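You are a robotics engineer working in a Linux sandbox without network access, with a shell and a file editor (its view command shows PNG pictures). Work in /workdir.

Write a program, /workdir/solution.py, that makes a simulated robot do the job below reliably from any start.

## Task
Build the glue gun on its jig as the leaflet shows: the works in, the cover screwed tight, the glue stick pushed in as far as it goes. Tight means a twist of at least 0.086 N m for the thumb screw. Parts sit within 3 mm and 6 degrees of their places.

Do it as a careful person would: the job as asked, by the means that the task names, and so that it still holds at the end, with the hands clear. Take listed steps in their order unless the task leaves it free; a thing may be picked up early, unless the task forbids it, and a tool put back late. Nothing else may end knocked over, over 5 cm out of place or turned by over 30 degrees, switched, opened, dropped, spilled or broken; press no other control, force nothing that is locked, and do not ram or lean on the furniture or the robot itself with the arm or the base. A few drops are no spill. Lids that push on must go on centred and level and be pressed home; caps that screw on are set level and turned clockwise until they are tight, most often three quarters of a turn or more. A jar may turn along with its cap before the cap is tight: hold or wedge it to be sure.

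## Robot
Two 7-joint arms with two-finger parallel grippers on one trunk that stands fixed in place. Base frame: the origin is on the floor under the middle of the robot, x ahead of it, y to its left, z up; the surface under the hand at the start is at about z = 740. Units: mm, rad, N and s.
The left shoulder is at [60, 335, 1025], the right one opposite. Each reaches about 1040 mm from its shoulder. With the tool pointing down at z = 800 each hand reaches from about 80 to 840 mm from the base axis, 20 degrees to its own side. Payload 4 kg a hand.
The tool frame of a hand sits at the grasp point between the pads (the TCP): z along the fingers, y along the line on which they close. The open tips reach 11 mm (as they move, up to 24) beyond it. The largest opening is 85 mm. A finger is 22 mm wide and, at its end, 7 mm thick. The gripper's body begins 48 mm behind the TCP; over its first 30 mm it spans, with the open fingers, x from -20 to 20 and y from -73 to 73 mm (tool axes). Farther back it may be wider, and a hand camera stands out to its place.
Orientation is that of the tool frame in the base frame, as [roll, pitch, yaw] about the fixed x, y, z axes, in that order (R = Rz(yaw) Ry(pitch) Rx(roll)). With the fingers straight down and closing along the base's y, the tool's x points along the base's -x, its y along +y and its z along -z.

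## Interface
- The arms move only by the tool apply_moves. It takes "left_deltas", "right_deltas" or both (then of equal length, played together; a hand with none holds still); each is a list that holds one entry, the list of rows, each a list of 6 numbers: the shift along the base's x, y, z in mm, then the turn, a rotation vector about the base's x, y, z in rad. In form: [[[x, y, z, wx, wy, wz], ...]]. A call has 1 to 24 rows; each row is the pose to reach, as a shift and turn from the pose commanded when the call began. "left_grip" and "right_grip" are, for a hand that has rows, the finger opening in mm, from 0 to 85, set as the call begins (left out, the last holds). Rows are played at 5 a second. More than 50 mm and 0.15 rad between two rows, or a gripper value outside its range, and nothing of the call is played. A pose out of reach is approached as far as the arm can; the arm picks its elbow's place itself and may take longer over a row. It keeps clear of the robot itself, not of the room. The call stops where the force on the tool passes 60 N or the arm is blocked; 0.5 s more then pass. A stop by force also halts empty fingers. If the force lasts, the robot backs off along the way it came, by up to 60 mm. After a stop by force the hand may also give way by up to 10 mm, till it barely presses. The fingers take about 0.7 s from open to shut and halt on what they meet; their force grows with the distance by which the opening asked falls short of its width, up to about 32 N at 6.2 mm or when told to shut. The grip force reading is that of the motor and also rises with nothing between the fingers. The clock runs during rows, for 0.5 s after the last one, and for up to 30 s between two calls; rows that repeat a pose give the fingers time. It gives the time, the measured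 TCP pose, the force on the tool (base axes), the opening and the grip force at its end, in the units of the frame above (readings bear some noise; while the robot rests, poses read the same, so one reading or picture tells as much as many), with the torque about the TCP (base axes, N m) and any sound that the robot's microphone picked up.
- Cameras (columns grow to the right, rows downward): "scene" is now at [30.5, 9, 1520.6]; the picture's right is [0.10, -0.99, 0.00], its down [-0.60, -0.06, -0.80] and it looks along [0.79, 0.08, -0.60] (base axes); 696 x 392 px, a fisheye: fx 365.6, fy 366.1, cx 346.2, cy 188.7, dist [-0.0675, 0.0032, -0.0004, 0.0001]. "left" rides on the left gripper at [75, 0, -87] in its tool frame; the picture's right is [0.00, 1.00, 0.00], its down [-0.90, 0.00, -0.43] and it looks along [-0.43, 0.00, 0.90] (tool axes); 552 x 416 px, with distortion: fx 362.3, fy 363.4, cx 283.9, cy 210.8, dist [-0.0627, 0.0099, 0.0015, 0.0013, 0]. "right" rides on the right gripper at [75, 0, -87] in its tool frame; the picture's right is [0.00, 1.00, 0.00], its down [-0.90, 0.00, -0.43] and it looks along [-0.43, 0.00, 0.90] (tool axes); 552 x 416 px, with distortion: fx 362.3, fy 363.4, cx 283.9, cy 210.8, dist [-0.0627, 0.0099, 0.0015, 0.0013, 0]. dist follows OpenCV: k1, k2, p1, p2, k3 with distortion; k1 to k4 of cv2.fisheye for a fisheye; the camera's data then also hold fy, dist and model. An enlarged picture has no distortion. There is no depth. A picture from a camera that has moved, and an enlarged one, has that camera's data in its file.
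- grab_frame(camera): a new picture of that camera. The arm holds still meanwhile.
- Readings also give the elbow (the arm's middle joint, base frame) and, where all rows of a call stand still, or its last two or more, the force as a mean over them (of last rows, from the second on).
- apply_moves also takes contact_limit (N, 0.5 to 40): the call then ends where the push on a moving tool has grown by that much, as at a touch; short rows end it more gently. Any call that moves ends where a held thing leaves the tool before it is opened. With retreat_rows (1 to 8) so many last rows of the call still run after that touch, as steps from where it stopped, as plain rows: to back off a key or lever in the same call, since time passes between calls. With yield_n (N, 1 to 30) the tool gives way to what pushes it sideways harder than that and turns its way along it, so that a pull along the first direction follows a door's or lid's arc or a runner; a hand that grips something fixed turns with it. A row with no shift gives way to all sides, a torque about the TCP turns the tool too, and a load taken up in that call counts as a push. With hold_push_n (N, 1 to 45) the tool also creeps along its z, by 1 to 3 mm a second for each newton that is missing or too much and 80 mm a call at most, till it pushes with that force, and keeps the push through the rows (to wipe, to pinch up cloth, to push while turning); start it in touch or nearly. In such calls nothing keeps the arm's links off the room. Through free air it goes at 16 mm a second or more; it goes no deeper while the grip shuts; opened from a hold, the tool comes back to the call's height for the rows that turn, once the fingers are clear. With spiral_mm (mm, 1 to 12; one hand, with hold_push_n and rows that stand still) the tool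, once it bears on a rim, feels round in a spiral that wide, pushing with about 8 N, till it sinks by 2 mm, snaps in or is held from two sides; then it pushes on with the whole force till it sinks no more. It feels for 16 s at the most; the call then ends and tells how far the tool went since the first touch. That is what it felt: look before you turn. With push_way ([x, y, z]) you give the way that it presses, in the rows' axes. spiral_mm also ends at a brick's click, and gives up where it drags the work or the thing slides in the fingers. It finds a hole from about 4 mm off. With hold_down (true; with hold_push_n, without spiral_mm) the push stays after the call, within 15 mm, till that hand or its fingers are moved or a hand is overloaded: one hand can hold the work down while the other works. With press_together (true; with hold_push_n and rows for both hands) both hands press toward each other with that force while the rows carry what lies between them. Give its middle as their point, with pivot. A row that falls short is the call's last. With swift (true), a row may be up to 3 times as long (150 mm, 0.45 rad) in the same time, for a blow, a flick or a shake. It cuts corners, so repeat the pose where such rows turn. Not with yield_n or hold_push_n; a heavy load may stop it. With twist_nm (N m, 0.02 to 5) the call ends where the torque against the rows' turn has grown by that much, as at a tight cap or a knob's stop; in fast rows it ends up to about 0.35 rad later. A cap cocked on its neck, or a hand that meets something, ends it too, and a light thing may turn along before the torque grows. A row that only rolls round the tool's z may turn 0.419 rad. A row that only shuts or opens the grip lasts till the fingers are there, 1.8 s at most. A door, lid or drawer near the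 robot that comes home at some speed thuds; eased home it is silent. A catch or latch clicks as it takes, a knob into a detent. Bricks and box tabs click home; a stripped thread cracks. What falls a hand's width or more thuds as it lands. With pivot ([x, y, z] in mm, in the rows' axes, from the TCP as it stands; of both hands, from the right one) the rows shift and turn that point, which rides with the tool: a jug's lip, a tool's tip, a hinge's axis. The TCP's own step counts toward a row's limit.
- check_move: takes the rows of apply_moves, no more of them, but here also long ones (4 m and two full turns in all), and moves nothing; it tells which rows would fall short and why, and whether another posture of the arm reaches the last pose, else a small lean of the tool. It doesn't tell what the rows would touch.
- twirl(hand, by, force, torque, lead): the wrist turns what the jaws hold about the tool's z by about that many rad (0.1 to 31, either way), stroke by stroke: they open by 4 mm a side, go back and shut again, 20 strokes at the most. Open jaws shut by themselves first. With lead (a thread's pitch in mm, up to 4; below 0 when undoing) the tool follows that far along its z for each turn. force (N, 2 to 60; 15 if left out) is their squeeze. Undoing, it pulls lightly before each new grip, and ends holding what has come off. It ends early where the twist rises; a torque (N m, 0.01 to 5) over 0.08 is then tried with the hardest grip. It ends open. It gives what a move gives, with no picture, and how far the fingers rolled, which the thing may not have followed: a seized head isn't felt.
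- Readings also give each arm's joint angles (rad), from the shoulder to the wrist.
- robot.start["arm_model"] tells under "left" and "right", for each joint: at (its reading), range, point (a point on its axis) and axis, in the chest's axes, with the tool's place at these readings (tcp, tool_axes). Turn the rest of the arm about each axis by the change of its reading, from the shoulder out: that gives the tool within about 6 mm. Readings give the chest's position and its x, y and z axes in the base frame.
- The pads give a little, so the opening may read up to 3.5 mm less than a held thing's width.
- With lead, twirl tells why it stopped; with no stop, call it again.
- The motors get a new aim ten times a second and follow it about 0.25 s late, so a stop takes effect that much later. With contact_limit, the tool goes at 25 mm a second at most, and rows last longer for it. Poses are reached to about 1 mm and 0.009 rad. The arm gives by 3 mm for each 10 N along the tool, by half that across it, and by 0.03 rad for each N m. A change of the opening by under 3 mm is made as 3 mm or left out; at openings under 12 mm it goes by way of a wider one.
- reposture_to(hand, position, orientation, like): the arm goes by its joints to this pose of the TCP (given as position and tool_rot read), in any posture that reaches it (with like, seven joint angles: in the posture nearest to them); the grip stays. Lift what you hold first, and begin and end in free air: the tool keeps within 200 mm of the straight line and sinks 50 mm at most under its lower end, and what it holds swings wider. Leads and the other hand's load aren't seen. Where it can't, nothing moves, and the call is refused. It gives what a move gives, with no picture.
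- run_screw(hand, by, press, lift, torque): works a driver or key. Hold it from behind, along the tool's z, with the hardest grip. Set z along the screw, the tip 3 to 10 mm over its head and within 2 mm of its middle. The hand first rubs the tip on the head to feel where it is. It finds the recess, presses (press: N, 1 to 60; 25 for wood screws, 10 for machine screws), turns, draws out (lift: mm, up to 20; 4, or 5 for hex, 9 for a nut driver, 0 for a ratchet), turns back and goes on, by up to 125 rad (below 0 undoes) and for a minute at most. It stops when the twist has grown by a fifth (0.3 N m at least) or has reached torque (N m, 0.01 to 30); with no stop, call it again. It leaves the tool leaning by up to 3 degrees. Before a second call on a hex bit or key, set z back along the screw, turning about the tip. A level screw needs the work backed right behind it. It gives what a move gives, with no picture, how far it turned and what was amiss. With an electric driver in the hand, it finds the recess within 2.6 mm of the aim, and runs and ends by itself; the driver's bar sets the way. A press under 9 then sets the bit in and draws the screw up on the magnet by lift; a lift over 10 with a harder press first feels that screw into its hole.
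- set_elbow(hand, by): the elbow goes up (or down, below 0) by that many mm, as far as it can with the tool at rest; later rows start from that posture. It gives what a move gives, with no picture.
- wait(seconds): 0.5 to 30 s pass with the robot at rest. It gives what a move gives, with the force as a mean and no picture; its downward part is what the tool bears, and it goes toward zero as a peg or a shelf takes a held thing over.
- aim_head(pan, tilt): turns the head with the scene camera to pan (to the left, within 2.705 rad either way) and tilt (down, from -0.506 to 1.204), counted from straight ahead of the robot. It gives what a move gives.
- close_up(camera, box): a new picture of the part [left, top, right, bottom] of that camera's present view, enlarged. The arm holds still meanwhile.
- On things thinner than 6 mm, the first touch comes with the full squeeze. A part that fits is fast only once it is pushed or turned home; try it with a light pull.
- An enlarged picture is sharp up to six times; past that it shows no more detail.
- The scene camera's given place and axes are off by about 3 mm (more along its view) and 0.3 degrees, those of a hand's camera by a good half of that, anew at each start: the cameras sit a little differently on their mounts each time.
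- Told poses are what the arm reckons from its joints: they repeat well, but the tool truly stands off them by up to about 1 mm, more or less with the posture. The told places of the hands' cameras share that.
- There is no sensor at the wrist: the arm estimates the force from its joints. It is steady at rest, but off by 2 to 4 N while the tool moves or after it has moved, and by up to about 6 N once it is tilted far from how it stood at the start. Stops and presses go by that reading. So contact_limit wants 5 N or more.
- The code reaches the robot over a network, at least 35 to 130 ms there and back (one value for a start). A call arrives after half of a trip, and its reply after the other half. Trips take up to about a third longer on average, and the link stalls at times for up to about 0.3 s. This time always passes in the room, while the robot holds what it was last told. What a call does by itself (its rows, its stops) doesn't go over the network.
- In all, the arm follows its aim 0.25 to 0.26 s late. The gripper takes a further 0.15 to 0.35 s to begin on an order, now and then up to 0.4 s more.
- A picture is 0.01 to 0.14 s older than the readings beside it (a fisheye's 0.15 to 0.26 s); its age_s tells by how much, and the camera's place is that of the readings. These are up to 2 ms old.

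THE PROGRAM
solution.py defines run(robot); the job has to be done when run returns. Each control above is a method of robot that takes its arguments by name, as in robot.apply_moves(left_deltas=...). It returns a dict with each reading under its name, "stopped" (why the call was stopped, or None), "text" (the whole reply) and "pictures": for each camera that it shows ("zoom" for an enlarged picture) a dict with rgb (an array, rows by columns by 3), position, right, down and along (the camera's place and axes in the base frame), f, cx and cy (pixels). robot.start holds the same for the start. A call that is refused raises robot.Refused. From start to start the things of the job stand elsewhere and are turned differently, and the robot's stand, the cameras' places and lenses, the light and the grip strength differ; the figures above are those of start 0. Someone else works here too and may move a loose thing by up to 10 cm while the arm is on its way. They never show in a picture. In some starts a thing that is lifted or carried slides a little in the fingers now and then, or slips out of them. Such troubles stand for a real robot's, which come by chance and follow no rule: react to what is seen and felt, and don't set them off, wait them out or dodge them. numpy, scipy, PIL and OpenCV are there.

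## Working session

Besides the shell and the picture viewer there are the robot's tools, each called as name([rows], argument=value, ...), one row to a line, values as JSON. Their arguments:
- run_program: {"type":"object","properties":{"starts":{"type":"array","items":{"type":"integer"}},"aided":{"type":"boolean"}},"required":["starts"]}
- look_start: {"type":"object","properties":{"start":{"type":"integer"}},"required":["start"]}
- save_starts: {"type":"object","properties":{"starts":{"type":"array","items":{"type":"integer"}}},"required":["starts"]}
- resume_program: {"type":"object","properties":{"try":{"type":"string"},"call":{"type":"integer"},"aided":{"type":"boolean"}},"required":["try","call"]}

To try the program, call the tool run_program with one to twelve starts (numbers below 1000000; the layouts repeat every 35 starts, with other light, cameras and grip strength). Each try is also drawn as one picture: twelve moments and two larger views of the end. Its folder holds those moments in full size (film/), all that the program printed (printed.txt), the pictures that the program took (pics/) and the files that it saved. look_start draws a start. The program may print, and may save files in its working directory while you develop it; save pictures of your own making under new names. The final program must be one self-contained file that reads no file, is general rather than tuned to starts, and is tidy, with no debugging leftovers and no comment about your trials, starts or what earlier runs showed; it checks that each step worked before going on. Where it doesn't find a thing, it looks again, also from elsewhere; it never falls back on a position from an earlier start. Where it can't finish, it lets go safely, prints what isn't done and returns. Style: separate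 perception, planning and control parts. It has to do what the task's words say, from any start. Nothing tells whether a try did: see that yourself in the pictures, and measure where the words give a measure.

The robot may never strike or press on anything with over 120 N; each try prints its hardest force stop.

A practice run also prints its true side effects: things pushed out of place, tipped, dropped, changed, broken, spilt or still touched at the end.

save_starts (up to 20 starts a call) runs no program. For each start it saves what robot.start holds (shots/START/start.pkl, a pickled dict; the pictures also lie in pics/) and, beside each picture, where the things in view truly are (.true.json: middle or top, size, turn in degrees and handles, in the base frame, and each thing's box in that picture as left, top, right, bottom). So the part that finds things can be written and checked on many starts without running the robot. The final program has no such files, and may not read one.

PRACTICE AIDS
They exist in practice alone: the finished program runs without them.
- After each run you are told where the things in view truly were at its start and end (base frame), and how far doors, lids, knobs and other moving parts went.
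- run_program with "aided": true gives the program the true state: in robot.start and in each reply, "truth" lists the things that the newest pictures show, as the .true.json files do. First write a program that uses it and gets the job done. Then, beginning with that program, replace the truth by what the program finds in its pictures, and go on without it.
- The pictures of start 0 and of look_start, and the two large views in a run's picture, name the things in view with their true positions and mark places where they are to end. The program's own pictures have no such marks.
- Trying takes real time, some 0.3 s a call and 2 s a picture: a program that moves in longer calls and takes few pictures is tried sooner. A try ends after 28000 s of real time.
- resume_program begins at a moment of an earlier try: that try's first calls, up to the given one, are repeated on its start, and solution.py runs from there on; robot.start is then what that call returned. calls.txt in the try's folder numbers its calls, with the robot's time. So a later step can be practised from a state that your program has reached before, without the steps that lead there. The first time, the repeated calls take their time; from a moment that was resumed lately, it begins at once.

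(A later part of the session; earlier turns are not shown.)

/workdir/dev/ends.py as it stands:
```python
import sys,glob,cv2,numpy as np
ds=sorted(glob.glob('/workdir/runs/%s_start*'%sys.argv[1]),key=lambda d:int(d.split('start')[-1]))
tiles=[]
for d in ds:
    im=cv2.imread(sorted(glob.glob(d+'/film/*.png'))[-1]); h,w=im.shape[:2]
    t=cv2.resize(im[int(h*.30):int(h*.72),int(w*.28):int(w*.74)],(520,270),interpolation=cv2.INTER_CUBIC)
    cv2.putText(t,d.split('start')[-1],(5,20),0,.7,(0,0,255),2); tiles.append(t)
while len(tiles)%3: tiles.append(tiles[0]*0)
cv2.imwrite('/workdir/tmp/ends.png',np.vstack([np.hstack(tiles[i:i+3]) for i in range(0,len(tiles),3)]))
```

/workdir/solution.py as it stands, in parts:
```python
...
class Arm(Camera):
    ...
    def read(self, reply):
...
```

run_program(starts=[350,351,353,354,356,358,360,361])

```text
start 350: the program ran to its end; ended at 835 s after 416 calls; force stops 0; side effects: none; picture: runs/066_start350/film.png
truly, at the start (base frame, mm): heater middle [777.0, 152.0, 758.0], turned 60.0 degrees; red stick sleeve middle [744.0, 289.0, 758.0], turned 174.0 degrees; white feed carriage middle [750.0, 231.0, 758.0], turned 49.0 degrees; black stick guide middle [696.0, 171.0, 758.0], turned 14.0 degrees; glue gun trigger middle [534.0, 193.0, 748.0], turned -168.0 degrees; power switch middle [616.0, 318.0, 746.0], turned -149.0 degrees; pilot light module middle [779.0, 288.0, 761.0], turned 73.0 degrees; battery cell middle [515.0, 66.0, 749.0], turned 125.0 degrees; charging module middle [573.0, 304.0, 745.0], turned 164.0 degrees; glue gun cover middle [666.0, -278.0, 755.0], turned -90.0 degrees; long glue stick middle [799.0, -275.0, 763.0], turned -90.0 degrees; thumb screw middle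 [588.0, -171.0, 749.0], turned 166.0 degrees; thumb screw middle [593.0, -245.0, 761.0], turned -90.0 degrees; thumb screw middle [547.0, -279.0, 748.0], turned -144.0 degrees; left gun parts board middle [678.0, 210.0, 748.0], turned -90.0 degrees; glue gun jig middle [678.0, -20.0, 750.0], turned -90.0 degrees
truly, at the end (base frame, mm): heater middle [777.0, 152.0, 758.0], turned 60.0 degrees; red stick sleeve middle [744.0, 289.0, 758.0], turned 174.0 degrees; white feed carriage middle [750.0, 231.0, 758.0], turned 49.0 degrees; black stick guide middle [696.0, 171.0, 758.0], turned 14.0 degrees; glue gun trigger middle [534.0, 193.0, 748.0], turned -168.0 degrees; power switch middle [616.0, 318.0, 746.0], turned -149.0 degrees; pilot light module middle [779.0, 288.0, 761.0], turned 73.0 degrees; battery cell middle [515.0, 66.0, 749.0], turned 125.0 degrees; charging module middle [573.0, 304.0, 745.0], turned 164.0 degrees; glue gun cover middle [674.0, -28.0, 774.0], turned -90.0 degrees; long glue stick middle [799.0, -275.0, 763.0], turned -90.0 degrees; glue gun housing middle [673.0, -27.0, 765.0], turned -90.0 degrees; glue gun jig middle [678.0, -20.0, 750.0], turned -90.0 degrees; right gun parts board middle [688.0, -275.0, 752.0], turned -90.0 degrees; glue gun leaflet middle [928.0, -23.0, 873.0], turned -89.0 degrees; left gun parts board middle [678.0, 210.0, 748.0], turned -90.0 degrees
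~~~~~~~^^
  File "solution.py", line 2658, in fit_cover
    self.bring(cover, [seat], seated, put)
    ~~~~~~~~~~^^^^^^^^^^^^^^^^^^^^^^^^^^^^
  File "solution.py", line 2563, in bring
    raise Stuck(f"the {part.name} does not get to its place")
<run_path>.Stuck: the cover does not get to its place

t 835 calls 416 real 1247 cpu 173 MB 345

start 351: the program ran to its end; ended at 626 s after 321 calls; force stops 0; side effects: none; picture: runs/066_start351/film.png
truly, at the start (base frame, mm): heater middle [703.0, 132.0, 758.0], turned -90.0 degrees; red stick sleeve middle [619.0, 225.0, 758.0], turned -90.0 degrees; white feed carriage middle [650.0, 155.0, 758.0], turned -90.0 degrees; black stick guide middle [590.0, 59.0, 749.0], turned -15.0 degrees; glue gun trigger middle [476.0, 159.0, 748.0], turned -162.0 degrees; power switch middle [577.0, 207.0, 762.0], turned 122.0 degrees; pilot light module middle [723.0, 200.0, 761.0], turned -95.0 degrees; battery cell middle [526.0, 63.0, 749.0], turned -90.0 degrees; charging module middle [548.0, 210.0, 757.0], turned -90.0 degrees; glue gun cover middle [616.0, -328.0, 755.0], turned -90.0 degrees; long glue stick middle [749.0, -325.0, 763.0], turned -90.0 degrees; thumb screw middle [644.0, -196.0, 748.0], turned 22.0 degrees; thumb screw middle [543.0, -295.0, 761.0], turned -90.0 degrees; thumb screw middle [473.0, -325.0, 748.0], turned 25.0 degrees; left gun parts board middle [628.0, 160.0, 748.0], turned -90.0 degrees; right gun parts board middle [638.0, -325.0, 752.0], turned -90.0 degrees
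truly, at the end (base frame, mm): heater middle [703.0, 132.0, 758.0], turned -90.0 degrees; red stick sleeve middle [619.0, 225.0, 758.0], turned -90.0 degrees; white feed carriage middle [650.0, 155.0, 758.0], turned -90.0 degrees; black stick guide middle [590.0, 59.0, 749.0], turned -15.0 degrees; glue gun trigger middle [476.0, 159.0, 748.0], turned -162.0 degrees; power switch middle [577.0, 207.0, 762.0], turned 122.0 degrees; pilot light module middle [723.0, 200.0, 761.0], turned -95.0 degrees; battery cell middle [526.0, 63.0, 749.0], turned -90.0 degrees; charging module middle [548.0, 210.0, 757.0], turned -90.0 degrees; glue gun cover middle [623.0, -78.0, 774.0], turned -90.0 degrees; long glue stick middle [749.0, -325.0, 763.0], turned -90.0 degrees; thumb screw middle [644.0, -196.0, 748.0], turned 22.0 degrees; glue gun housing middle [623.0, -78.0, 765.0], turned -90.0 degrees; glue gun jig middle [628.0, -70.0, 750.0], turned -90.0 degrees; right gun parts board middle [638.0, -325.0, 752.0], turned -90.0 degrees; glue gun leaflet middle [887.0, -55.0, 873.0], turned -89.0 degrees
~~~~~~~^^
  File "solution.py", line 2658, in fit_cover
    self.bring(cover, [seat], seated, put)
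    ~~~~~~~~~~^^^^^^^^^^^^^^^^^^^^^^^^^^^^
  File "solution.py", line 2563, in bring
    raise Stuck(f"the {part.name} does not get to its place")
<run_path>.Stuck: the cover does not get to its place

t 625 calls 321 real 963 cpu 142 MB 364

start 353: the program ran to its end; ended at 232 s after 128 calls; force stops 0; side effects: gunpart stick is still touched; picture: runs/066_start353/film.png
truly, at the start (base frame, mm): heater middle [720.0, 127.0, 758.0], turned -123.0 degrees; red stick sleeve middle [563.0, 197.0, 758.0], turned 15.0 degrees; white feed carriage middle [621.0, 149.0, 758.0], turned 59.0 degrees; black stick guide middle [650.0, 105.0, 758.0], turned -90.0 degrees; glue gun trigger middle [576.0, 110.0, 756.0], turned -90.0 degrees; power switch middle [665.0, 269.0, 746.0], turned 14.0 degrees; pilot light module middle [722.0, 193.0, 761.0], turned 16.0 degrees; battery cell middle [469.0, 137.0, 749.0], turned -92.0 degrees; charging module middle [524.0, 198.0, 757.0], turned -57.0 degrees; glue gun cover middle [616.0, -328.0, 755.0], turned -90.0 degrees; long glue stick middle [749.0, -325.0, 763.0], turned -90.0 degrees; thumb screw middle [543.0, -250.0, 761.0], turned -90.0 degrees; thumb screw middle [543.0, -295.0, 761.0], turned -90.0 degrees; thumb screw middle [479.0, -366.0, 748.0], turned 142.0 degrees; left gun parts board middle [628.0, 160.0, 748.0], turned -90.0 degrees; right gun parts board middle [638.0, -325.0, 752.0], turned -90.0 degrees
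truly, at the end (base frame, mm): heater middle [720.0, 127.0, 758.0], turned -123.0 degrees; red stick sleeve middle [563.0, 197.0, 758.0], turned 15.0 degrees; white feed carriage middle [621.0, 149.0, 758.0], turned 59.0 degrees; black stick guide middle [650.0, 105.0, 758.0], turned -90.0 degrees; glue gun trigger middle [576.0, 110.0, 756.0], turned -90.0 degrees; power switch middle [665.0, 269.0, 746.0], turned 14.0 degrees; pilot light module middle [722.0, 193.0, 761.0], turned 16.0 degrees; battery cell middle [469.0, 137.0, 749.0], turned -92.0 degrees; charging module middle [524.0, 198.0, 757.0], turned -57.0 degrees; glue gun cover middle [623.0, -78.0, 774.0], turned -90.0 degrees; long glue stick middle [690.0, -134.0, 802.0], turned -90.0 degrees; glue gun housing middle [623.0, -78.0, 765.0], turned -90.0 degrees; right gun parts board middle [638.0, -325.0, 752.0], turned -90.0 degrees; glue gun jig middle [628.0, -70.0, 750.0], turned -90.0 degrees; glue gun leaflet middle [883.0, -117.0, 873.0], turned -92.0 degrees; left gun parts board middle [628.0, 160.0, 748.0], turned -90.0 degrees
The gun has come out of its jig; putting it back.
@ tie)
                                       ~~~~~~~~~~^^^^^^^^^^^^^^^^^^^^^^
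  File "solution.py", line 58, in turn_about
    return shift(*point) @ turn(axis, degrees) @ shift(*-point)
                                                        ^^^^^^
TypeError: bad operand type for unary -: 'tuple'

t 231 calls 128 real 428 cpu 77 MB 367

start 354: the program ran to its end; ended at 393 s after 200 calls; force stops 0; side effects: gunpart stick is still touched; picture: runs/066_start354/film.png
truly, at the start (base frame, mm): heater middle [732.0, 203.0, 758.0], turned 75.0 degrees; red stick sleeve middle [682.0, 319.0, 749.0], turned -167.0 degrees; white feed carriage middle [681.0, 205.0, 758.0], turned 145.0 degrees; black stick guide middle [650.0, 155.0, 758.0], turned -90.0 degrees; glue gun trigger middle [474.0, 100.0, 748.0], turned -74.0 degrees; power switch middle [530.0, 247.0, 762.0], turned -146.0 degrees; pilot light module middle [700.0, 260.0, 761.0], turned -90.0 degrees; battery cell middle [499.0, 178.0, 754.0], turned 101.0 degrees; charging module middle [540.0, 312.0, 745.0], turned -168.0 degrees; glue gun cover middle [622.0, -284.0, 755.0], turned -87.0 degrees; long glue stick middle [756.0, -274.0, 763.0], turned -87.0 degrees; thumb screw middle [546.0, -209.0, 761.0], turned -87.0 degrees; thumb screw middle [534.0, -171.0, 748.0], turned 13.0 degrees; thumb screw middle [489.0, -370.0, 748.0], turned 173.0 degrees; glue gun housing middle [623.0, -27.0, 765.0], turned -90.0 degrees; right gun parts board middle [644.0, -279.0, 752.0], turned -87.0 degrees
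truly, at the end (base frame, mm): heater middle [732.0, 203.0, 758.0], turned 75.0 degrees; red stick sleeve middle [682.0, 319.0, 749.0], turned -167.0 degrees; white feed carriage middle [681.0, 205.0, 758.0], turned 145.0 degrees; black stick guide middle [650.0, 155.0, 758.0], turned -90.0 degrees; glue gun trigger middle [474.0, 100.0, 748.0], turned -74.0 degrees; power switch middle [530.0, 247.0, 762.0], turned -146.0 degrees; pilot light module middle [700.0, 260.0, 761.0], turned -90.0 degrees; battery cell middle [499.0, 178.0, 754.0], turned 101.0 degrees; charging module middle [540.0, 312.0, 745.0], turned -168.0 degrees; glue gun cover middle [623.0, -27.0, 774.0], turned -90.0 degrees; long glue stick middle [690.0, -84.0, 802.0], turned -90.0 degrees; glue gun housing middle [623.0, -27.0, 765.0], turned -90.0 degrees; right gun parts board middle [644.0, -279.0, 752.0], turned -87.0 degrees; glue gun jig middle [628.0, -20.0, 750.0], turned -90.0 degrees; glue gun leaflet middle [892.0, -35.0, 873.0], turned -90.0 degrees; left gun parts board middle [628.0, 210.0, 748.0], turned -90.0 degrees
The gun has come out of its jig; putting it back.
The gun has come out of its jig; putting it back.
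@ tie)
                                       ~~~~~~~~~~^^^^^^^^^^^^^^^^^^^^^^
  File "solution.py", line 58, in turn_about
    return shift(*point) @ turn(axis, degrees) @ shift(*-point)
                                                        ^^^^^^
TypeError: bad operand type for unary -: 'tuple'

t 392 calls 200 real 643 cpu 119 MB 370

start 356: the program ran to its end; ended at 251 s after 131 calls; force stops 0; side effects: gunpart stick is still touched; picture: runs/066_start356/film.png
truly, at the start (base frame, mm): heater middle [753.0, 282.0, 758.0], turned -90.0 degrees; red stick sleeve middle [641.0, 361.0, 758.0], turned -4.0 degrees; white feed carriage middle [702.0, 325.0, 758.0], turned 71.0 degrees; black stick guide middle [711.0, 253.0, 758.0], turned -26.0 degrees; glue gun trigger middle [511.0, 240.0, 748.0], turned 92.0 degrees; power switch middle [747.0, 389.0, 762.0], turned 112.0 degrees; pilot light module middle [774.0, 371.0, 761.0], turned -89.0 degrees; battery cell middle [623.0, 311.0, 757.0], turned -90.0 degrees; charging module middle [671.0, 369.0, 757.0], turned -98.0 degrees; glue gun cover middle [666.0, -179.0, 755.0], turned -90.0 degrees; long glue stick middle [799.0, -175.0, 763.0], turned -90.0 degrees; thumb screw middle [741.0, -66.0, 748.0], turned -43.0 degrees; thumb screw middle [593.0, -145.0, 761.0], turned -90.0 degrees; thumb screw middle [504.0, -222.0, 748.0], turned -67.0 degrees; left gun parts board middle [678.0, 310.0, 748.0], turned -90.0 degrees; glue gun jig middle [678.0, 80.0, 750.0], turned -90.0 degrees
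truly, at the end (base frame, mm): heater middle [753.0, 282.0, 758.0], turned -90.0 degrees; red stick sleeve middle [641.0, 361.0, 758.0], turned -4.0 degrees; white feed carriage middle [702.0, 325.0, 758.0], turned 71.0 degrees; black stick guide middle [711.0, 253.0, 758.0], turned -26.0 degrees; glue gun trigger middle [511.0, 240.0, 748.0], turned 92.0 degrees; power switch middle [747.0, 389.0, 762.0], turned 112.0 degrees; pilot light module middle [774.0, 371.0, 761.0], turned -89.0 degrees; battery cell middle [623.0, 311.0, 757.0], turned -90.0 degrees; charging module middle [671.0, 369.0, 757.0], turned -98.0 degrees; glue gun cover middle [673.0, 72.0, 774.0], turned -90.0 degrees; long glue stick middle [741.0, 15.0, 803.0], turned -90.0 degrees; thumb screw middle [741.0, -66.0, 748.0], turned -43.0 degrees; glue gun housing middle [673.0, 72.0, 765.0], turned -90.0 degrees; right gun parts board middle [688.0, -175.0, 752.0], turned -90.0 degrees; glue gun jig middle [678.0, 80.0, 750.0], turned -90.0 degrees; glue gun leaflet middle [929.0, 46.0, 873.0], turned -91.0 degrees
The gun has come out of its jig; putting it back.
@ tie)
                                       ~~~~~~~~~~^^^^^^^^^^^^^^^^^^^^^^
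  File "solution.py", line 58, in turn_about
    return shift(*point) @ turn(axis, degrees) @ shift(*-point)
                                                        ^^^^^^
TypeError: bad operand type for unary -: 'tuple'

t 251 calls 131 real 425 cpu 85 MB 365

start 358: the program ran to its end; ended at 244 s after 134 calls; force stops 0; side effects: gunpart stick is still touched; picture: runs/066_start358/film.png
truly, at the start (base frame, mm): heater middle [785.0, 241.0, 758.0], turned -132.0 degrees; red stick sleeve middle [640.0, 359.0, 749.0], turned -140.0 degrees; white feed carriage middle [729.0, 223.0, 758.0], turned 32.0 degrees; black stick guide middle [727.0, 164.0, 749.0], turned -18.0 degrees; glue gun trigger middle [563.0, 228.0, 754.0], turned -51.0 degrees; power switch middle [587.0, 307.0, 762.0], turned -180.0 degrees; pilot light module middle [715.0, 298.0, 761.0], turned 64.0 degrees; battery cell middle [536.0, 111.0, 749.0], turned 10.0 degrees; charging module middle [741.0, 354.0, 749.0], turned 0.0 degrees; glue gun cover middle [643.0, -229.0, 755.0], turned -102.0 degrees; long glue stick middle [773.0, -253.0, 763.0], turned -102.0 degrees; thumb screw middle [653.0, -105.0, 748.0], turned 78.0 degrees; thumb screw middle [711.0, -122.0, 748.0], turned 94.0 degrees; thumb screw middle [557.0, -336.0, 748.0], turned -62.0 degrees; left gun parts board middle [678.0, 260.0, 748.0], turned -90.0 degrees; glue gun jig middle [678.0, 30.0, 750.0], turned -90.0 degrees
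truly, at the end (base frame, mm): heater middle [785.0, 241.0, 758.0], turned -132.0 degrees; red stick sleeve middle [640.0, 359.0, 749.0], turned -140.0 degrees; white feed carriage middle [729.0, 223.0, 758.0], turned 32.0 degrees; black stick guide middle [727.0, 164.0, 749.0], turned -18.0 degrees; glue gun trigger middle [563.0, 228.0, 754.0], turned -51.0 degrees; power switch middle [587.0, 307.0, 762.0], turned -180.0 degrees; pilot light module middle [715.0, 298.0, 761.0], turned 64.0 degrees; battery cell middle [536.0, 111.0, 749.0], turned 10.0 degrees; charging module middle [741.0, 354.0, 749.0], turned 0.0 degrees; glue gun cover middle [673.0, 22.0, 774.0], turned -90.0 degrees; long glue stick middle [740.0, -34.0, 802.0], turned -90.0 degrees; thumb screw middle [653.0, -105.0, 748.0], turned 78.0 degrees; thumb screw middle [711.0, -122.0, 748.0], turned 94.0 degrees; glue gun housing middle [673.0, 23.0, 765.0], turned -90.0 degrees; glue gun jig middle [678.0, 30.0, 750.0], turned -90.0 degrees; right gun parts board middle [665.0, -230.0, 752.0], turned -102.0 degrees
The gun has come out of its jig; putting it back.
@ tie)
                                       ~~~~~~~~~~^^^^^^^^^^^^^^^^^^^^^^
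  File "solution.py", line 58, in turn_about
    return shift(*point) @ turn(axis, degrees) @ shift(*-point)
                                                        ^^^^^^
TypeError: bad operand type for unary -: 'tuple'

t 244 calls 134 real 434 cpu 86 MB 354

start 360: the program ran to its end; ended at 341 s after 183 calls; force stops 0; side effects: gunpart stick is still touched; picture: runs/066_start360/film.png
truly, at the start (base frame, mm): heater middle [754.0, 194.0, 758.0], turned -144.0 degrees; red stick sleeve middle [768.0, 361.0, 749.0], turned 166.0 degrees; white feed carriage middle [767.0, 279.0, 758.0], turned 172.0 degrees; black stick guide middle [646.0, 192.0, 758.0], turned 20.0 degrees; glue gun trigger middle [594.0, 192.0, 756.0], turned -4.0 degrees; power switch middle [627.0, 394.0, 754.0], turned 116.0 degrees; pilot light module middle [702.0, 315.0, 761.0], turned -159.0 degrees; battery cell middle [623.0, 261.0, 757.0], turned -90.0 degrees; charging module middle [625.0, 309.0, 757.0], turned 167.0 degrees; glue gun cover middle [666.0, -228.0, 755.0], turned -90.0 degrees; long glue stick middle [799.0, -225.0, 763.0], turned -90.0 degrees; thumb screw middle [702.0, -118.0, 748.0], turned -24.0 degrees; thumb screw middle [593.0, -195.0, 761.0], turned -90.0 degrees; thumb screw middle [503.0, -237.0, 748.0], turned 62.0 degrees; left gun parts board middle [678.0, 260.0, 748.0], turned -90.0 degrees; right gun parts board middle [688.0, -225.0, 752.0], turned -90.0 degrees
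truly, at the end (base frame, mm): heater middle [754.0, 194.0, 758.0], turned -144.0 degrees; red stick sleeve middle [768.0, 361.0, 749.0], turned 166.0 degrees; white feed carriage middle [767.0, 279.0, 758.0], turned 172.0 degrees; black stick guide middle [646.0, 192.0, 758.0], turned 20.0 degrees; glue gun trigger middle [594.0, 192.0, 756.0], turned -4.0 degrees; power switch middle [627.0, 394.0, 754.0], turned 116.0 degrees; pilot light module middle [702.0, 315.0, 761.0], turned -159.0 degrees; battery cell middle [623.0, 261.0, 757.0], turned -90.0 degrees; charging module middle [625.0, 309.0, 757.0], turned 167.0 degrees; glue gun cover middle [672.0, 22.0, 774.0], turned -90.0 degrees; long glue stick middle [740.0, -34.0, 803.0], turned -90.0 degrees; thumb screw middle [702.0, -118.0, 748.0], turned -24.0 degrees; thumb screw middle [593.0, -195.0, 761.0], turned -90.0 degrees; glue gun housing middle [673.0, 22.0, 765.0], turned -90.0 degrees; right gun parts board middle [688.0, -225.0, 752.0], turned -90.0 degrees; glue gun jig middle [678.0, 30.0, 750.0], turned -90.0 degrees
The cover has slipped out of the fingers; looking for it.
The gun has come out of its jig; putting it back.
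@ tie)
                                       ~~~~~~~~~~^^^^^^^^^^^^^^^^^^^^^^
  File "solution.py", line 58, in turn_about
    return shift(*point) @ turn(axis, degrees) @ shift(*-point)
                                                        ^^^^^^
TypeError: bad operand type for unary -: 'tuple'

t 340 calls 183 real 583 cpu 145 MB 410

start 361: the program ran to its end; ended at 251 s after 134 calls; force stops 0; side effects: gunpart stick is still touched; picture: runs/066_start361/film.png
truly, at the start (base frame, mm): heater middle [734.0, 235.0, 758.0], turned -116.0 degrees; red stick sleeve middle [730.0, 317.0, 758.0], turned -5.0 degrees; white feed carriage middle [652.0, 283.0, 758.0], turned 9.0 degrees; black stick guide middle [637.0, 191.0, 758.0], turned -135.0 degrees; glue gun trigger middle [469.0, 121.0, 748.0], turned -31.0 degrees; power switch middle [490.0, 294.0, 746.0], turned 91.0 degrees; pilot light module middle [591.0, 358.0, 745.0], turned -26.0 degrees; battery cell middle [573.0, 261.0, 757.0], turned -90.0 degrees; charging module middle [585.0, 310.0, 757.0], turned -152.0 degrees; glue gun cover middle [611.0, -229.0, 755.0], turned -87.0 degrees; long glue stick middle [743.0, -218.0, 763.0], turned -87.0 degrees; thumb screw middle [533.0, -155.0, 761.0], turned -87.0 degrees; thumb screw middle [649.0, -113.0, 748.0], turned -16.0 degrees; thumb screw middle [539.0, -245.0, 761.0], turned -87.0 degrees; left gun parts board middle [628.0, 260.0, 748.0], turned -90.0 degrees; glue gun jig middle [628.0, 30.0, 750.0], turned -90.0 degrees
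truly, at the end (base frame, mm): heater middle [734.0, 235.0, 758.0], turned -116.0 degrees; red stick sleeve middle [730.0, 317.0, 758.0], turned -5.0 degrees; white feed carriage middle [652.0, 283.0, 758.0], turned 9.0 degrees; black stick guide middle [637.0, 191.0, 758.0], turned -135.0 degrees; glue gun trigger middle [469.0, 121.0, 748.0], turned -31.0 degrees; power switch middle [490.0, 294.0, 746.0], turned 91.0 degrees; pilot light module middle [591.0, 358.0, 745.0], turned -26.0 degrees; battery cell middle [573.0, 261.0, 757.0], turned -90.0 degrees; charging module middle [585.0, 310.0, 757.0], turned -152.0 degrees; glue gun cover middle [623.0, 23.0, 774.0], turned -90.0 degrees; long glue stick middle [690.0, -34.0, 802.0], turned 90.0 degrees; thumb screw middle [649.0, -113.0, 748.0], turned -16.0 degrees; glue gun housing middle [623.0, 23.0, 765.0], turned -90.0 degrees; right gun parts board middle [632.0, -224.0, 752.0], turned -87.0 degrees; glue gun jig middle [628.0, 30.0, 750.0], turned -90.0 degrees; glue gun leaflet middle [881.0, 44.0, 873.0], turned -92.0 degrees
The gun has come out of its jig; putting it back.
@ tie)
                                       ~~~~~~~~~~^^^^^^^^^^^^^^^^^^^^^^
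  File "solution.py", line 58, in turn_about
    return shift(*point) @ turn(axis, degrees) @ shift(*-point)
                                                        ^^^^^^
TypeError: bad operand type for unary -: 'tuple'

t 251 calls 134 real 427 cpu 84 MB 378
```

```bash
cd /workdir && cp solution.py old/solution_066_experiment.py && cp old/solution_063.py solution.py && wc -l solution.py && python -c "import ast;ast.parse(open('solution.py').read());print('ok')" && ls runs | tail -30
```

```text
2651 solution.py
ok
063_start60
063_start61
063_start62
063_start63
063_start64
063_start65
063_start66
063_start67
063_start68
063_start69
064_start350
064_start351
064_start352
064_start353
064_start354
064_start355
064_start356
064_start357
064_start358
064_start359
064_start360
064_start361
066_start350
066_start351
066_start353
066_start354
066_start356
066_start358
066_start360
066_start361
```

run_program(starts=[362])

```text
start 362: the program ran to its end; ended at 2453 s after 1127 calls; force stops 0; side effects: none; picture: runs/067_start362/film.png
truly, at the start (base frame, mm): heater middle [748.0, 262.0, 758.0], turned -110.0 degrees; red stick sleeve middle [646.0, 299.0, 758.0], turned 129.0 degrees; white feed carriage middle [742.0, 183.0, 758.0], turned 166.0 degrees; black stick guide middle [684.0, 160.0, 751.0], turned 12.0 degrees; glue gun trigger middle [601.0, 186.0, 756.0], turned -64.0 degrees; power switch middle [699.0, 370.0, 746.0], turned 173.0 degrees; pilot light module middle [816.0, 262.0, 745.0], turned 85.0 degrees; battery cell middle [522.0, 217.0, 749.0], turned 171.0 degrees; charging module middle [637.0, 353.0, 745.0], turned 27.0 degrees; glue gun cover middle [676.0, -232.0, 755.0], turned -91.0 degrees;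 long glue stick middle [809.0, -230.0, 763.0], turned -91.0 degrees; thumb screw middle [748.0, -93.0, 748.0], turned -88.0 degrees; thumb screw middle [623.0, -108.0, 748.0], turned 27.0 degrees; thumb screw middle [517.0, -266.0, 748.0], turned 4.0 degrees; left gun parts board middle [678.0, 260.0, 748.0], turned -90.0 degrees; right gun parts board middle [698.0, -228.0, 752.0], turned -91.0 degrees
truly, at the end (base frame, mm): heater middle [739.0, 101.0, 767.0], turned -89.0 degrees; red stick sleeve middle [740.0, 51.0, 767.0], turned -88.0 degrees; white feed carriage middle [740.0, 20.0, 767.0], turned 91.0 degrees; black stick guide middle [741.0, -30.0, 767.0], turned 90.0 degrees; glue gun trigger middle [688.0, 21.0, 765.0], turned -88.0 degrees; power switch middle [717.0, -23.0, 771.0], turned 90.0 degrees; pilot light module middle [720.0, 1.0, 770.0], turned 1.0 degrees; battery cell middle [667.0, -27.0, 766.0], turned 101.0 degrees; charging module middle [620.0, -36.0, 766.0], turned 102.0 degrees; glue gun cover middle [674.0, 23.0, 774.0], turned -89.0 degrees; thumb screw middle [754.0, -4.0, 779.0], turned 126.0 degrees; thumb screw middle [718.0, 50.0, 779.0], turned 68.0 degrees; denim shorts middle [647.0, 614.0, 773.0], its own corners (two of the hem, then the upper outer ends) [[637.0, 569.0, 741.0], [767.0, 577.0, 741.0], [765.0, 682.0, 746.0], [617.0, 707.0, 742.0]], the middle of its top edge [723.0, 634.0, 741.0], 18% lying open
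The trigger has slipped out of the fingers; looking for it.
The trigger has slipped out of the fingers; looking for it.
The trigger has slipped out of the fingers; looking for it.
```

```bash
cd /workdir && cat runs/067_start362/printed.txt | tail; python dev/ends.py 067; ls runs/067_start362 runs/067_start362/film
```

```text
The trigger has slipped out of the fingers; looking for it.
The trigger has slipped out of the fingers; looking for it.
The trigger has slipped out of the fingers; looking for it.
runs/067_start362:
calls.txt
film
film.png
pics
printed.txt
solution.py

runs/067_start362/film:
00_0s.png
01_48s.png
02_115s.png
03_196s.png
04_313s.png
05_495s.png
06_863s.png
07_1066s.png
08_1317s.png
09_1624s.png
10_2003s.png
11_2453s.png
```

View /workdir/runs/067_start362/film.png

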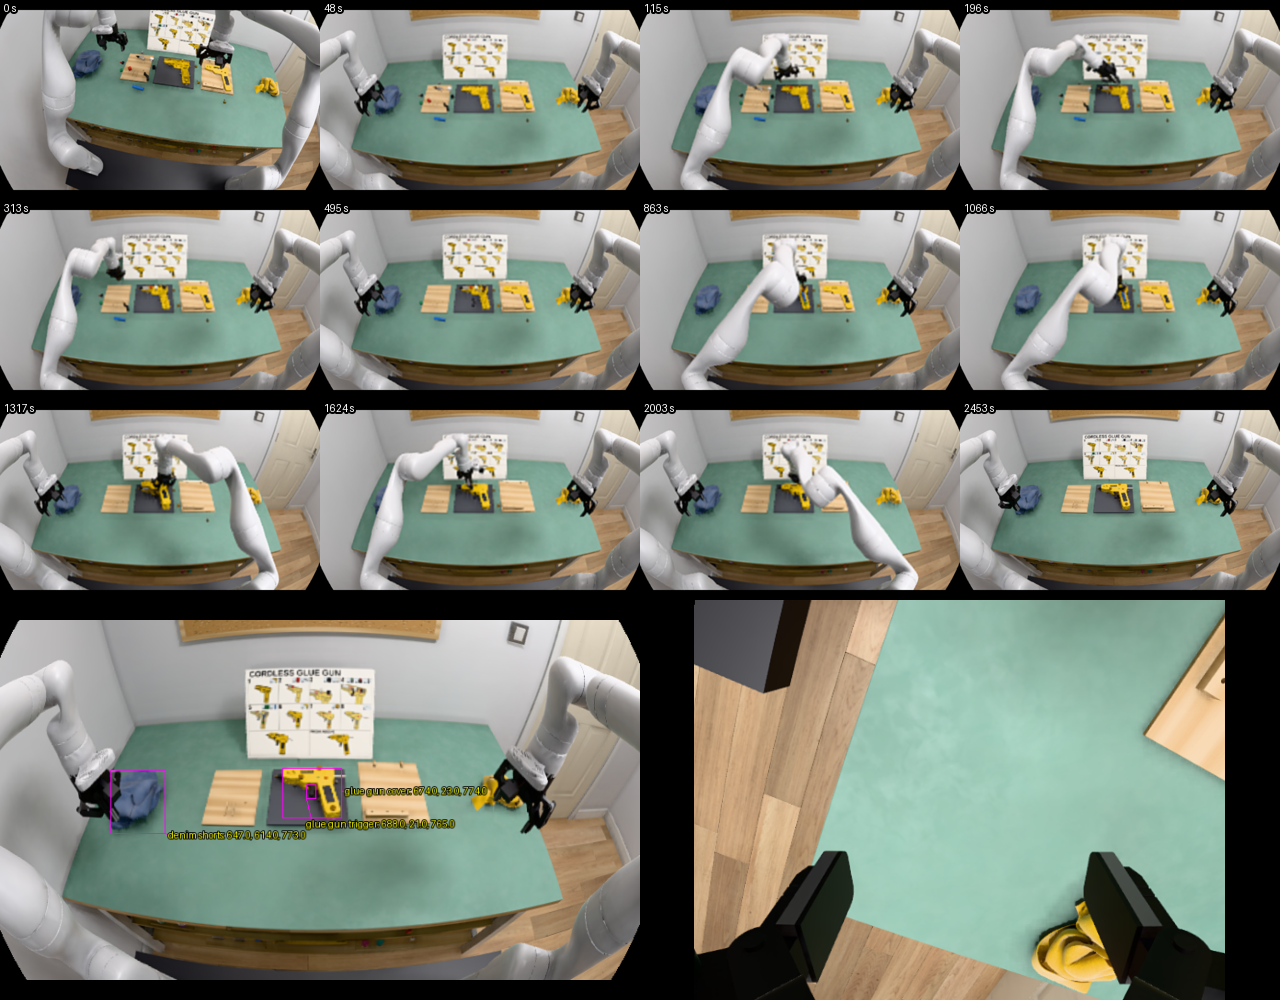

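```bash
cd /workdir && for s in 350 351; do echo "#### $s"; grep -E "OFF|KNOCK|==|lower|error cover|TROUBLE" runs/066_start$s/log.txt | cut -c1-220 | head -50; done; cat dev/y20.py
```

```text
#### 350
  37 c49 == check open
  72 c53   OFF (0.12 0.61 0.76)
  72 c53 == cover
 130 c71   lower 1.60 xy [0.3 0.5 0.3 0.2 0.1] F [-1.2 -2.   6.6]
 138 c74   lower 0.20 xy [ 0.9  0.4  0.3 -0.3 -0. ] F [ 0.4 -0.3  3.7]
 146 c81   error cover ([-0.7  0.3  2.3] [-0.  -0.  -0.2]) [2.3 2.3 2.4]
 170 c90   lower 0.47 xy [ 0.8  0.4 -0.1 -0.2 -0. ] F [ 0.5 -0.7  3.4]
 177 c93   lower 0.27 xy [ 0.1  0.4 -0.1 -0.2 -0.3] F [ 1.1 -1.1  1.7]
 186 c100   error cover ([-0.8 -0.7  2.5] [ 0.  -0.   0.4]) [2.5 2.5 2.5]
 208 c109   lower 1.72 xy [ 0.2  0.1  0.1 -0.   0. ] F [-0.6 -2.4  6. ]
 216 c112   lower 0.62 xy [ 0.7  0.4  0.1 -0.7 -0.1] F [-0.6 -1.8  3.5]
 224 c119   error cover ([-0.3 -0.4  2.7] [-0. -0. -0.]) [2.7 2.7 2.7]
 245 c128   lower 0.71 xy [ 0.5 -0.2 -0.2 -0.5  0.2] F [-1.  -0.6  4.4]
 253 c131   lower 0.21 xy [ 0.5  0.1 -0.3 -0.4 -0.2] F [-1.3 -0.8  2.9]
 262 c138   error cover ([-0.1  0.7  2.6] [-0. -0. -0.]) [2.6 2.6 2.7]
 286 c147   lower 0.97 xy [ 0.5 -0.1  0.1 -0.3  0.1] F [-0.5 -0.7  4.6]
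 293 c150   lower 0.77 xy [ 0.6  0.1 -0.2 -0.4  0.1] F [-1.  -2.4  3.4]
 302 c157   error cover ([-0.4  0.1  2.7] [-0.  -0.   0.1]) [2.7 2.7 2.7]
 325 c166   lower 0.54 xy [ 0.3  0.2 -0.2 -0.5 -0. ] F [-1.  -1.   5.2]
 333 c169   lower 0.74 xy [ 0.3  0.1  0.1 -0.3 -0.1] F [-0.4 -1.1  5.4]
 342 c176   error cover ([-0.2  0.2  2.6] [-0.  -0.  -0.1]) [2.6 2.6 2.7]
 367 c185   lower 0.16 xy [ 0.4 -0.2  0.   0.2 -0.2] F [ 0.1 -1.1  2.7]
 374 c188   lower 0.16 xy [ 0.3  0.1  0.   0.2 -0.1] F [0.7 0.  4.2]
 384 c195   error cover ([-0.  -0.2  2.7] [-0.  -0.  -0.1]) [2.7 2.7 2.7]
 410 c204   lower 2.74 xy [ 0.4  0.2  0.1 -0.7  0.1] F [-0.9 -1.5  7.4]
 417 c207   lower 0.64 xy [ 0.6  0.2 -0.   0.2 -0.1] F [ 0.1 -1.1  4.3]
 426 c214   error cover ([-0.1  0.4  2.7] [-0.  -0.  -0.3]) [2.7 2.7 2.7]
 450 c224   lower 2.10 xy [ 0.6  0.5 -0.1  0.4  0.1] F [-0.8 -0.9  5. ]
 458 c227   lower 1.20 xy [ 1.   0.2 -0.  -0.4  0.1] F [-0.4 -2.4  3.5]
 461 c230   lower 4.20 xy [ 1.4  1.8  0.3 -0.5 -0. ] F [ 0.3 -0.1  5.1]
 469 c233   lower 2.40 xy [ 0.4  0.8  0.   0.4 -0.2] F [ 0.1 -0.3  6.7]
 473 c236   lower 2.50 xy [-0.4  1.5  0.1  0.4 -0.3] F [-0.2 -0.6  6.8]
 480 c239   lower 1.50 xy [ 0.   0.3 -0.3 -0.2  0.3] F [ 1.  -3.2  2.7]
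 484 c242   lower 2.30 xy [-0.1  0.1 -0.2  0.2  0.1] F [ 0.4 -0.8  7. ]
 492 c245   lower 1.20 xy [ 0.   0.2 -0.1 -0.6  0.1] F [-1.1 -0.9  4.9]
 495 c248   lower 4.10 xy [ 0.7  2.9  0.2 -0.7  0.1] F [ 0.6 -1.6  6.7]
 503 c251   lower 4.10 xy [ 0.1  2.4  0.2 -0.5 -0.1] F [ 0.  -1.3  6.8]
 507 c254   lower 4.00 xy [ 1.1  2.6  0.2 -0.4 -0.1] F [ 0.5 -0.6  6.4]
 514 c257   lower 4.10 xy [ 1.   2.5  0.1 -0.3 -0. ] F [ 1.1 -1.8  5.9]
 518 c260   lower 4.30 xy [ 1.9  1.6  0.1 -0.3 -0.1] F [ 0.3 -1.6  7. ]
 526 c263   lower 4.00 xy [ 2.2  1.5  0.1 -0.3 -0. ] F [-1.9 -0.5  7.2]
 530 c266   lower 4.10 xy [ 2.3  2.   0.1 -0.2 -0. ] F [-0.6 -1.1  6.4]
 537 c269   lower 4.10 xy [ 1.8  2.4 -0.1 -0.2  0.1] F [-0.8 -2.9  7.9]
 541 c272   lower 4.10 xy [ 2.1  0.5 -0.  -0.2  0.1] F [ 0.8 -1.2  6.5]
 549 c275   lower 4.10 xy [ 2.1  0.4 -0.1 -0.1 -0.1] F [-0.2 -0.6  6.1]
 557 c280   lower 0.37 xy [ 0.  -0.  -0.1 -0.3  0. ] F [ 1.9 -0.5  4.8]
 564 c283   lower 0.47 xy [ 0.2  0.1 -0.1  0.1 -0.3] F [0.5 0.2 2.8]
 573 c290   error cover ([-0.6 -0.8  2.7] [-0.  -0.   0.3]) [2.7 2.7 2.7]
 595 c299   lower 2.50 xy [-0.   0.4 -0.1  0.1  0.1] F [-0.7 -0.4  7.6]
 602 c302   lower 1.20 xy [ 0.3  0.4 -0.1 -0.5 -0.1] F [-1.9 -1.6  4.8]
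#### 351
  39 c49 == check open
  74 c53   OFF (0.19 0.68 0.77)
  74 c53 == cover
 126 c71   lower 0.29 xy [ 0.   0.2  0.1 -0.2  0.1] F [-0.7 -0.3  5.1]
 133 c74   lower 0.39 xy [ 0.  -0.1 -0.  -0.2 -0.1] F [-0.1  1.1  2.7]
 143 c81   error cover ([-0.2  0.1  1.7] [ 0. -0. -0.]) [1.6 1.7 1.6]
 165 c90   lower 0.48 xy [ 0.7  0.5 -0.2 -0.1  0.2] F [-1.5  0.7  5.5]
 173 c93   lower 0.48 xy [ 0.  -0.6 -0.2 -0.2 -0.1] F [-1.4  0.6  6. ]
 181 c100   error cover ([0.7 0.1 1.8] [-0. -0.  0.]) [1.8 1.9 1.9]
 201 c109   lower 0.37 xy [ 0.9 -0.3 -0.2 -0.1  0.2] F [-1.4  0.5  4.7]
 209 c112   lower 0.57 xy [ 0.5 -0.1 -0.2 -0.2 -0.2] F [-0.9  0.8  4.1]
 218 c119   error cover ([0.5 0.4 2.3] [ 0.  -0.  -0.1]) [2.3 2.3 2.3]
 237 c128   lower 0.08 xy [ 0.2  0.1 -0.3 -0.2 -0.1] F [-1.5  0.3  5.5]
 246 c135   error cover ([0.2 0.6 2.3] [ 0.  -0.  -0.2]) [2.3 2.4 2.3]
 269 c144   lower 0.19 xy [ 0.3  0.2 -0.1 -0.2  0.1] F [-0.8  1.   3.1]
 276 c147   lower 0.19 xy [ 0.2 -0.2 -0.1 -0.2 -0. ] F [0.1 0.8 3.2]
 286 c154   error cover ([0.4 0.3 2.4] [ 0. -0.  0.]) [2.3 2.4 2.3]
 307 c163   lower 0.61 xy [ 0.8  0.1 -0.2 -0.2  0.1] F [-2.1  0.9  4.8]
 315 c166   lower 0.61 xy [ 0.1  0.  -0.1 -0.  -0. ] F [-0.8  0.9  3.3]
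 324 c173   error cover ([0.2 0.5 2.5] [ 0.  -0.  -0.1]) [2.5 2.5 2.5]
 346 c182   lower 0.33 xy [ 0.6  0.3 -0.1 -0.4 -0. ] F [-1.   0.   6.1]
 353 c185   lower 0.23 xy [ 0.1 -0.2 -0.2 -0.1 -0.1] F [0.1 0.7 2.6]
 362 c192   error cover ([0.1 0.5 2.4] [ 0. -0. -0.]) [2.4 2.4 2.4]
 384 c201   lower 0.46 xy [ 0.6  0.1 -0.3 -0.1  0.1] F [-0.7  0.6  4. ]
 391 c204   lower 0.46 xy [ 0.1 -0.1 -0.2 -0.  -0.2] F [0.  1.1 3.3]
 400 c211   error cover ([0.1 0.6 2.4] [-0. -0. -0.]) [2.4 2.4 2.4]
 424 c220   lower 0.33 xy [ 0.6  0.2 -0.2 -0.4  0.2] F [0.6 0.3 1.9]
 431 c223   lower 0.23 xy [ 0.4 -0.2 -0.1 -0.2 -0.1] F [-0.2  0.8  2.3]
 440 c230   error cover ([0.4 0.7 1.9] [ 0.  -0.  -0.1]) [1.9 1.9 1.9]
 462 c239   lower 0.22 xy [ 0.9  0.2 -0.1 -0.2  0.1] F [-0.8 -0.7  3.6]
 470 c242   lower 0.02 xy [ 0.1 -0.2 -0.1 -0.2 -0.1] F [-0.7  1.8  3.7]
 479 c249   error cover ([0.3 0.3 2.6] [ 0. -0.  0.]) [2.5 2.6 2.5]
 500 c258   lower 0.83 xy [ 0.6 -0.2 -0.2 -0.1  0.1] F [-0.8 -0.1  5.4]
 508 c261   lower 0.83 xy [ 0.2 -0.3 -0.1 -0.1 -0.1] F [-1.   0.7  5.2]
 516 c268   error cover ([0.4 0.6 2.4] [ 0. -0.  0.]) [2.4 2.4 2.4]
 539 c277   lower 0.34 xy [ 0.4 -0.3 -0.2 -0.3 -0.1] F [-0.1  1.3  4. ]
 546 c280   lower 0.14 xy [ 0.2  0.  -0.3 -0.2 -0.1] F [0.1 1.6 3.7]
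 555 c287   error cover ([0.1 0.3 2.4] [ 0.  -0.  -0.1]) [2.4 2.4 2.4]
 578 c296   lower 0.55 xy [ 0.6  0.  -0.1 -0.3  0.1] F [-0.6  0.5  5.3]
 585 c299   lower 0.65 xy [ 0.1 -0.2 -0.1 -0.2 -0.2] F [-0.9  1.3  2.4]
 594 c306   error cover ([0.4 0.3 2.3] [ 0. -0.  0.]) [2.3 2.3 2.3]
 614 c315   lower 1.76 xy [ 0.8  0.5 -0.1  0.1 -0.2] F [-2.4  0.3  6.8]
 621 c318   lower 0.66 xy [ 0.6 -0.  -0.3 -0.5 -0.1] F [0.  1.8 3.5]
 625 c321 == end
def knock(job, offset):
    w, b, h = job.world, job.bench, job.hands
    keep = {t: t.pose for t in w.known() if t.placed or t.name == "jig"}
    with w.gun_as_one() as gun:
        goal = gun.pose @ offset
        tr = plan_transfer(gun.kind, gun.pose, Place([moved(goal, 8 * Z)]), [], b.ground(gun), b.arm.side, {s: [] for s in SIGNS})
        if h.pick(gun, tr):
            h.carry(moved(goal, 26 * Z)); h.lower(moved(goal, 8 * Z), 1); h.release(76)
    for t, T in keep.items(): t.pose = T
def experiment(job):
    w, b, h = job.world, job.bench, job.hands
    rng = np.random.default_rng(int(abs(b.arms["left"].pose[:3, 3]).sum() * 10))
    def offset(far):
        a = rng.uniform(0, 360); T = shift(*apply(turn(Z, a), 4 * X)) @ turn(Z, rng.uniform(-2, 2))
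        if far == 1: T = turn_about((0, 10, 0), Z, rng.choice([-3, 3]))
        if far == 2: T = shift(rng.uniform(-25, 10), rng.uniform(-60, -35)) @ turn(Z, rng.uniform(-14, 14))
        log("== KNOCK", d6(T, np.eye(4))); return T
    b.prepare(); log("== check open"); job.seat_gun()
    if rng.random() < 0.4:
        knock(job, offset(rng.integers(2))); job.trouble_with(job.seat_gun)
    job.check_works = lambda: None
    log("== cover"); job.fit_cover(); log("== check shut"); job.seat_gun()
    knock(job, offset(rng.integers(3))); job.trouble_with(job.seat_gun)
    log("== stick"); stick = w["stick"]; b.locate(stick)
    tr = plan_transfer(stick.kind, stick.pose, Place([job.gun @ stick_at(x) for x in (STICK_OUT, 20, STICK_HOME)], w["cover"], ["right"]), [], b.ground(stick), "right", {s: [] for s in SIGNS})
    if h.pick(stick, tr):
        tie = inverse(job.gun) @ tr.end; h.sight(w["cover"], job.gun @ shift(-105, 0, 6) @ tie, True); true = h.in_hand
        for angle in (0, 3, -2):
            log("== bias", angle); h.note_grip(turn_about((0, 0, 17), Y, angle) @ true); h.line_up(job.gun @ tie)
            log("   left over at tip", apply(h.in_hand, -75 * X) - apply(true, -75 * X))
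    job.let_go()
```

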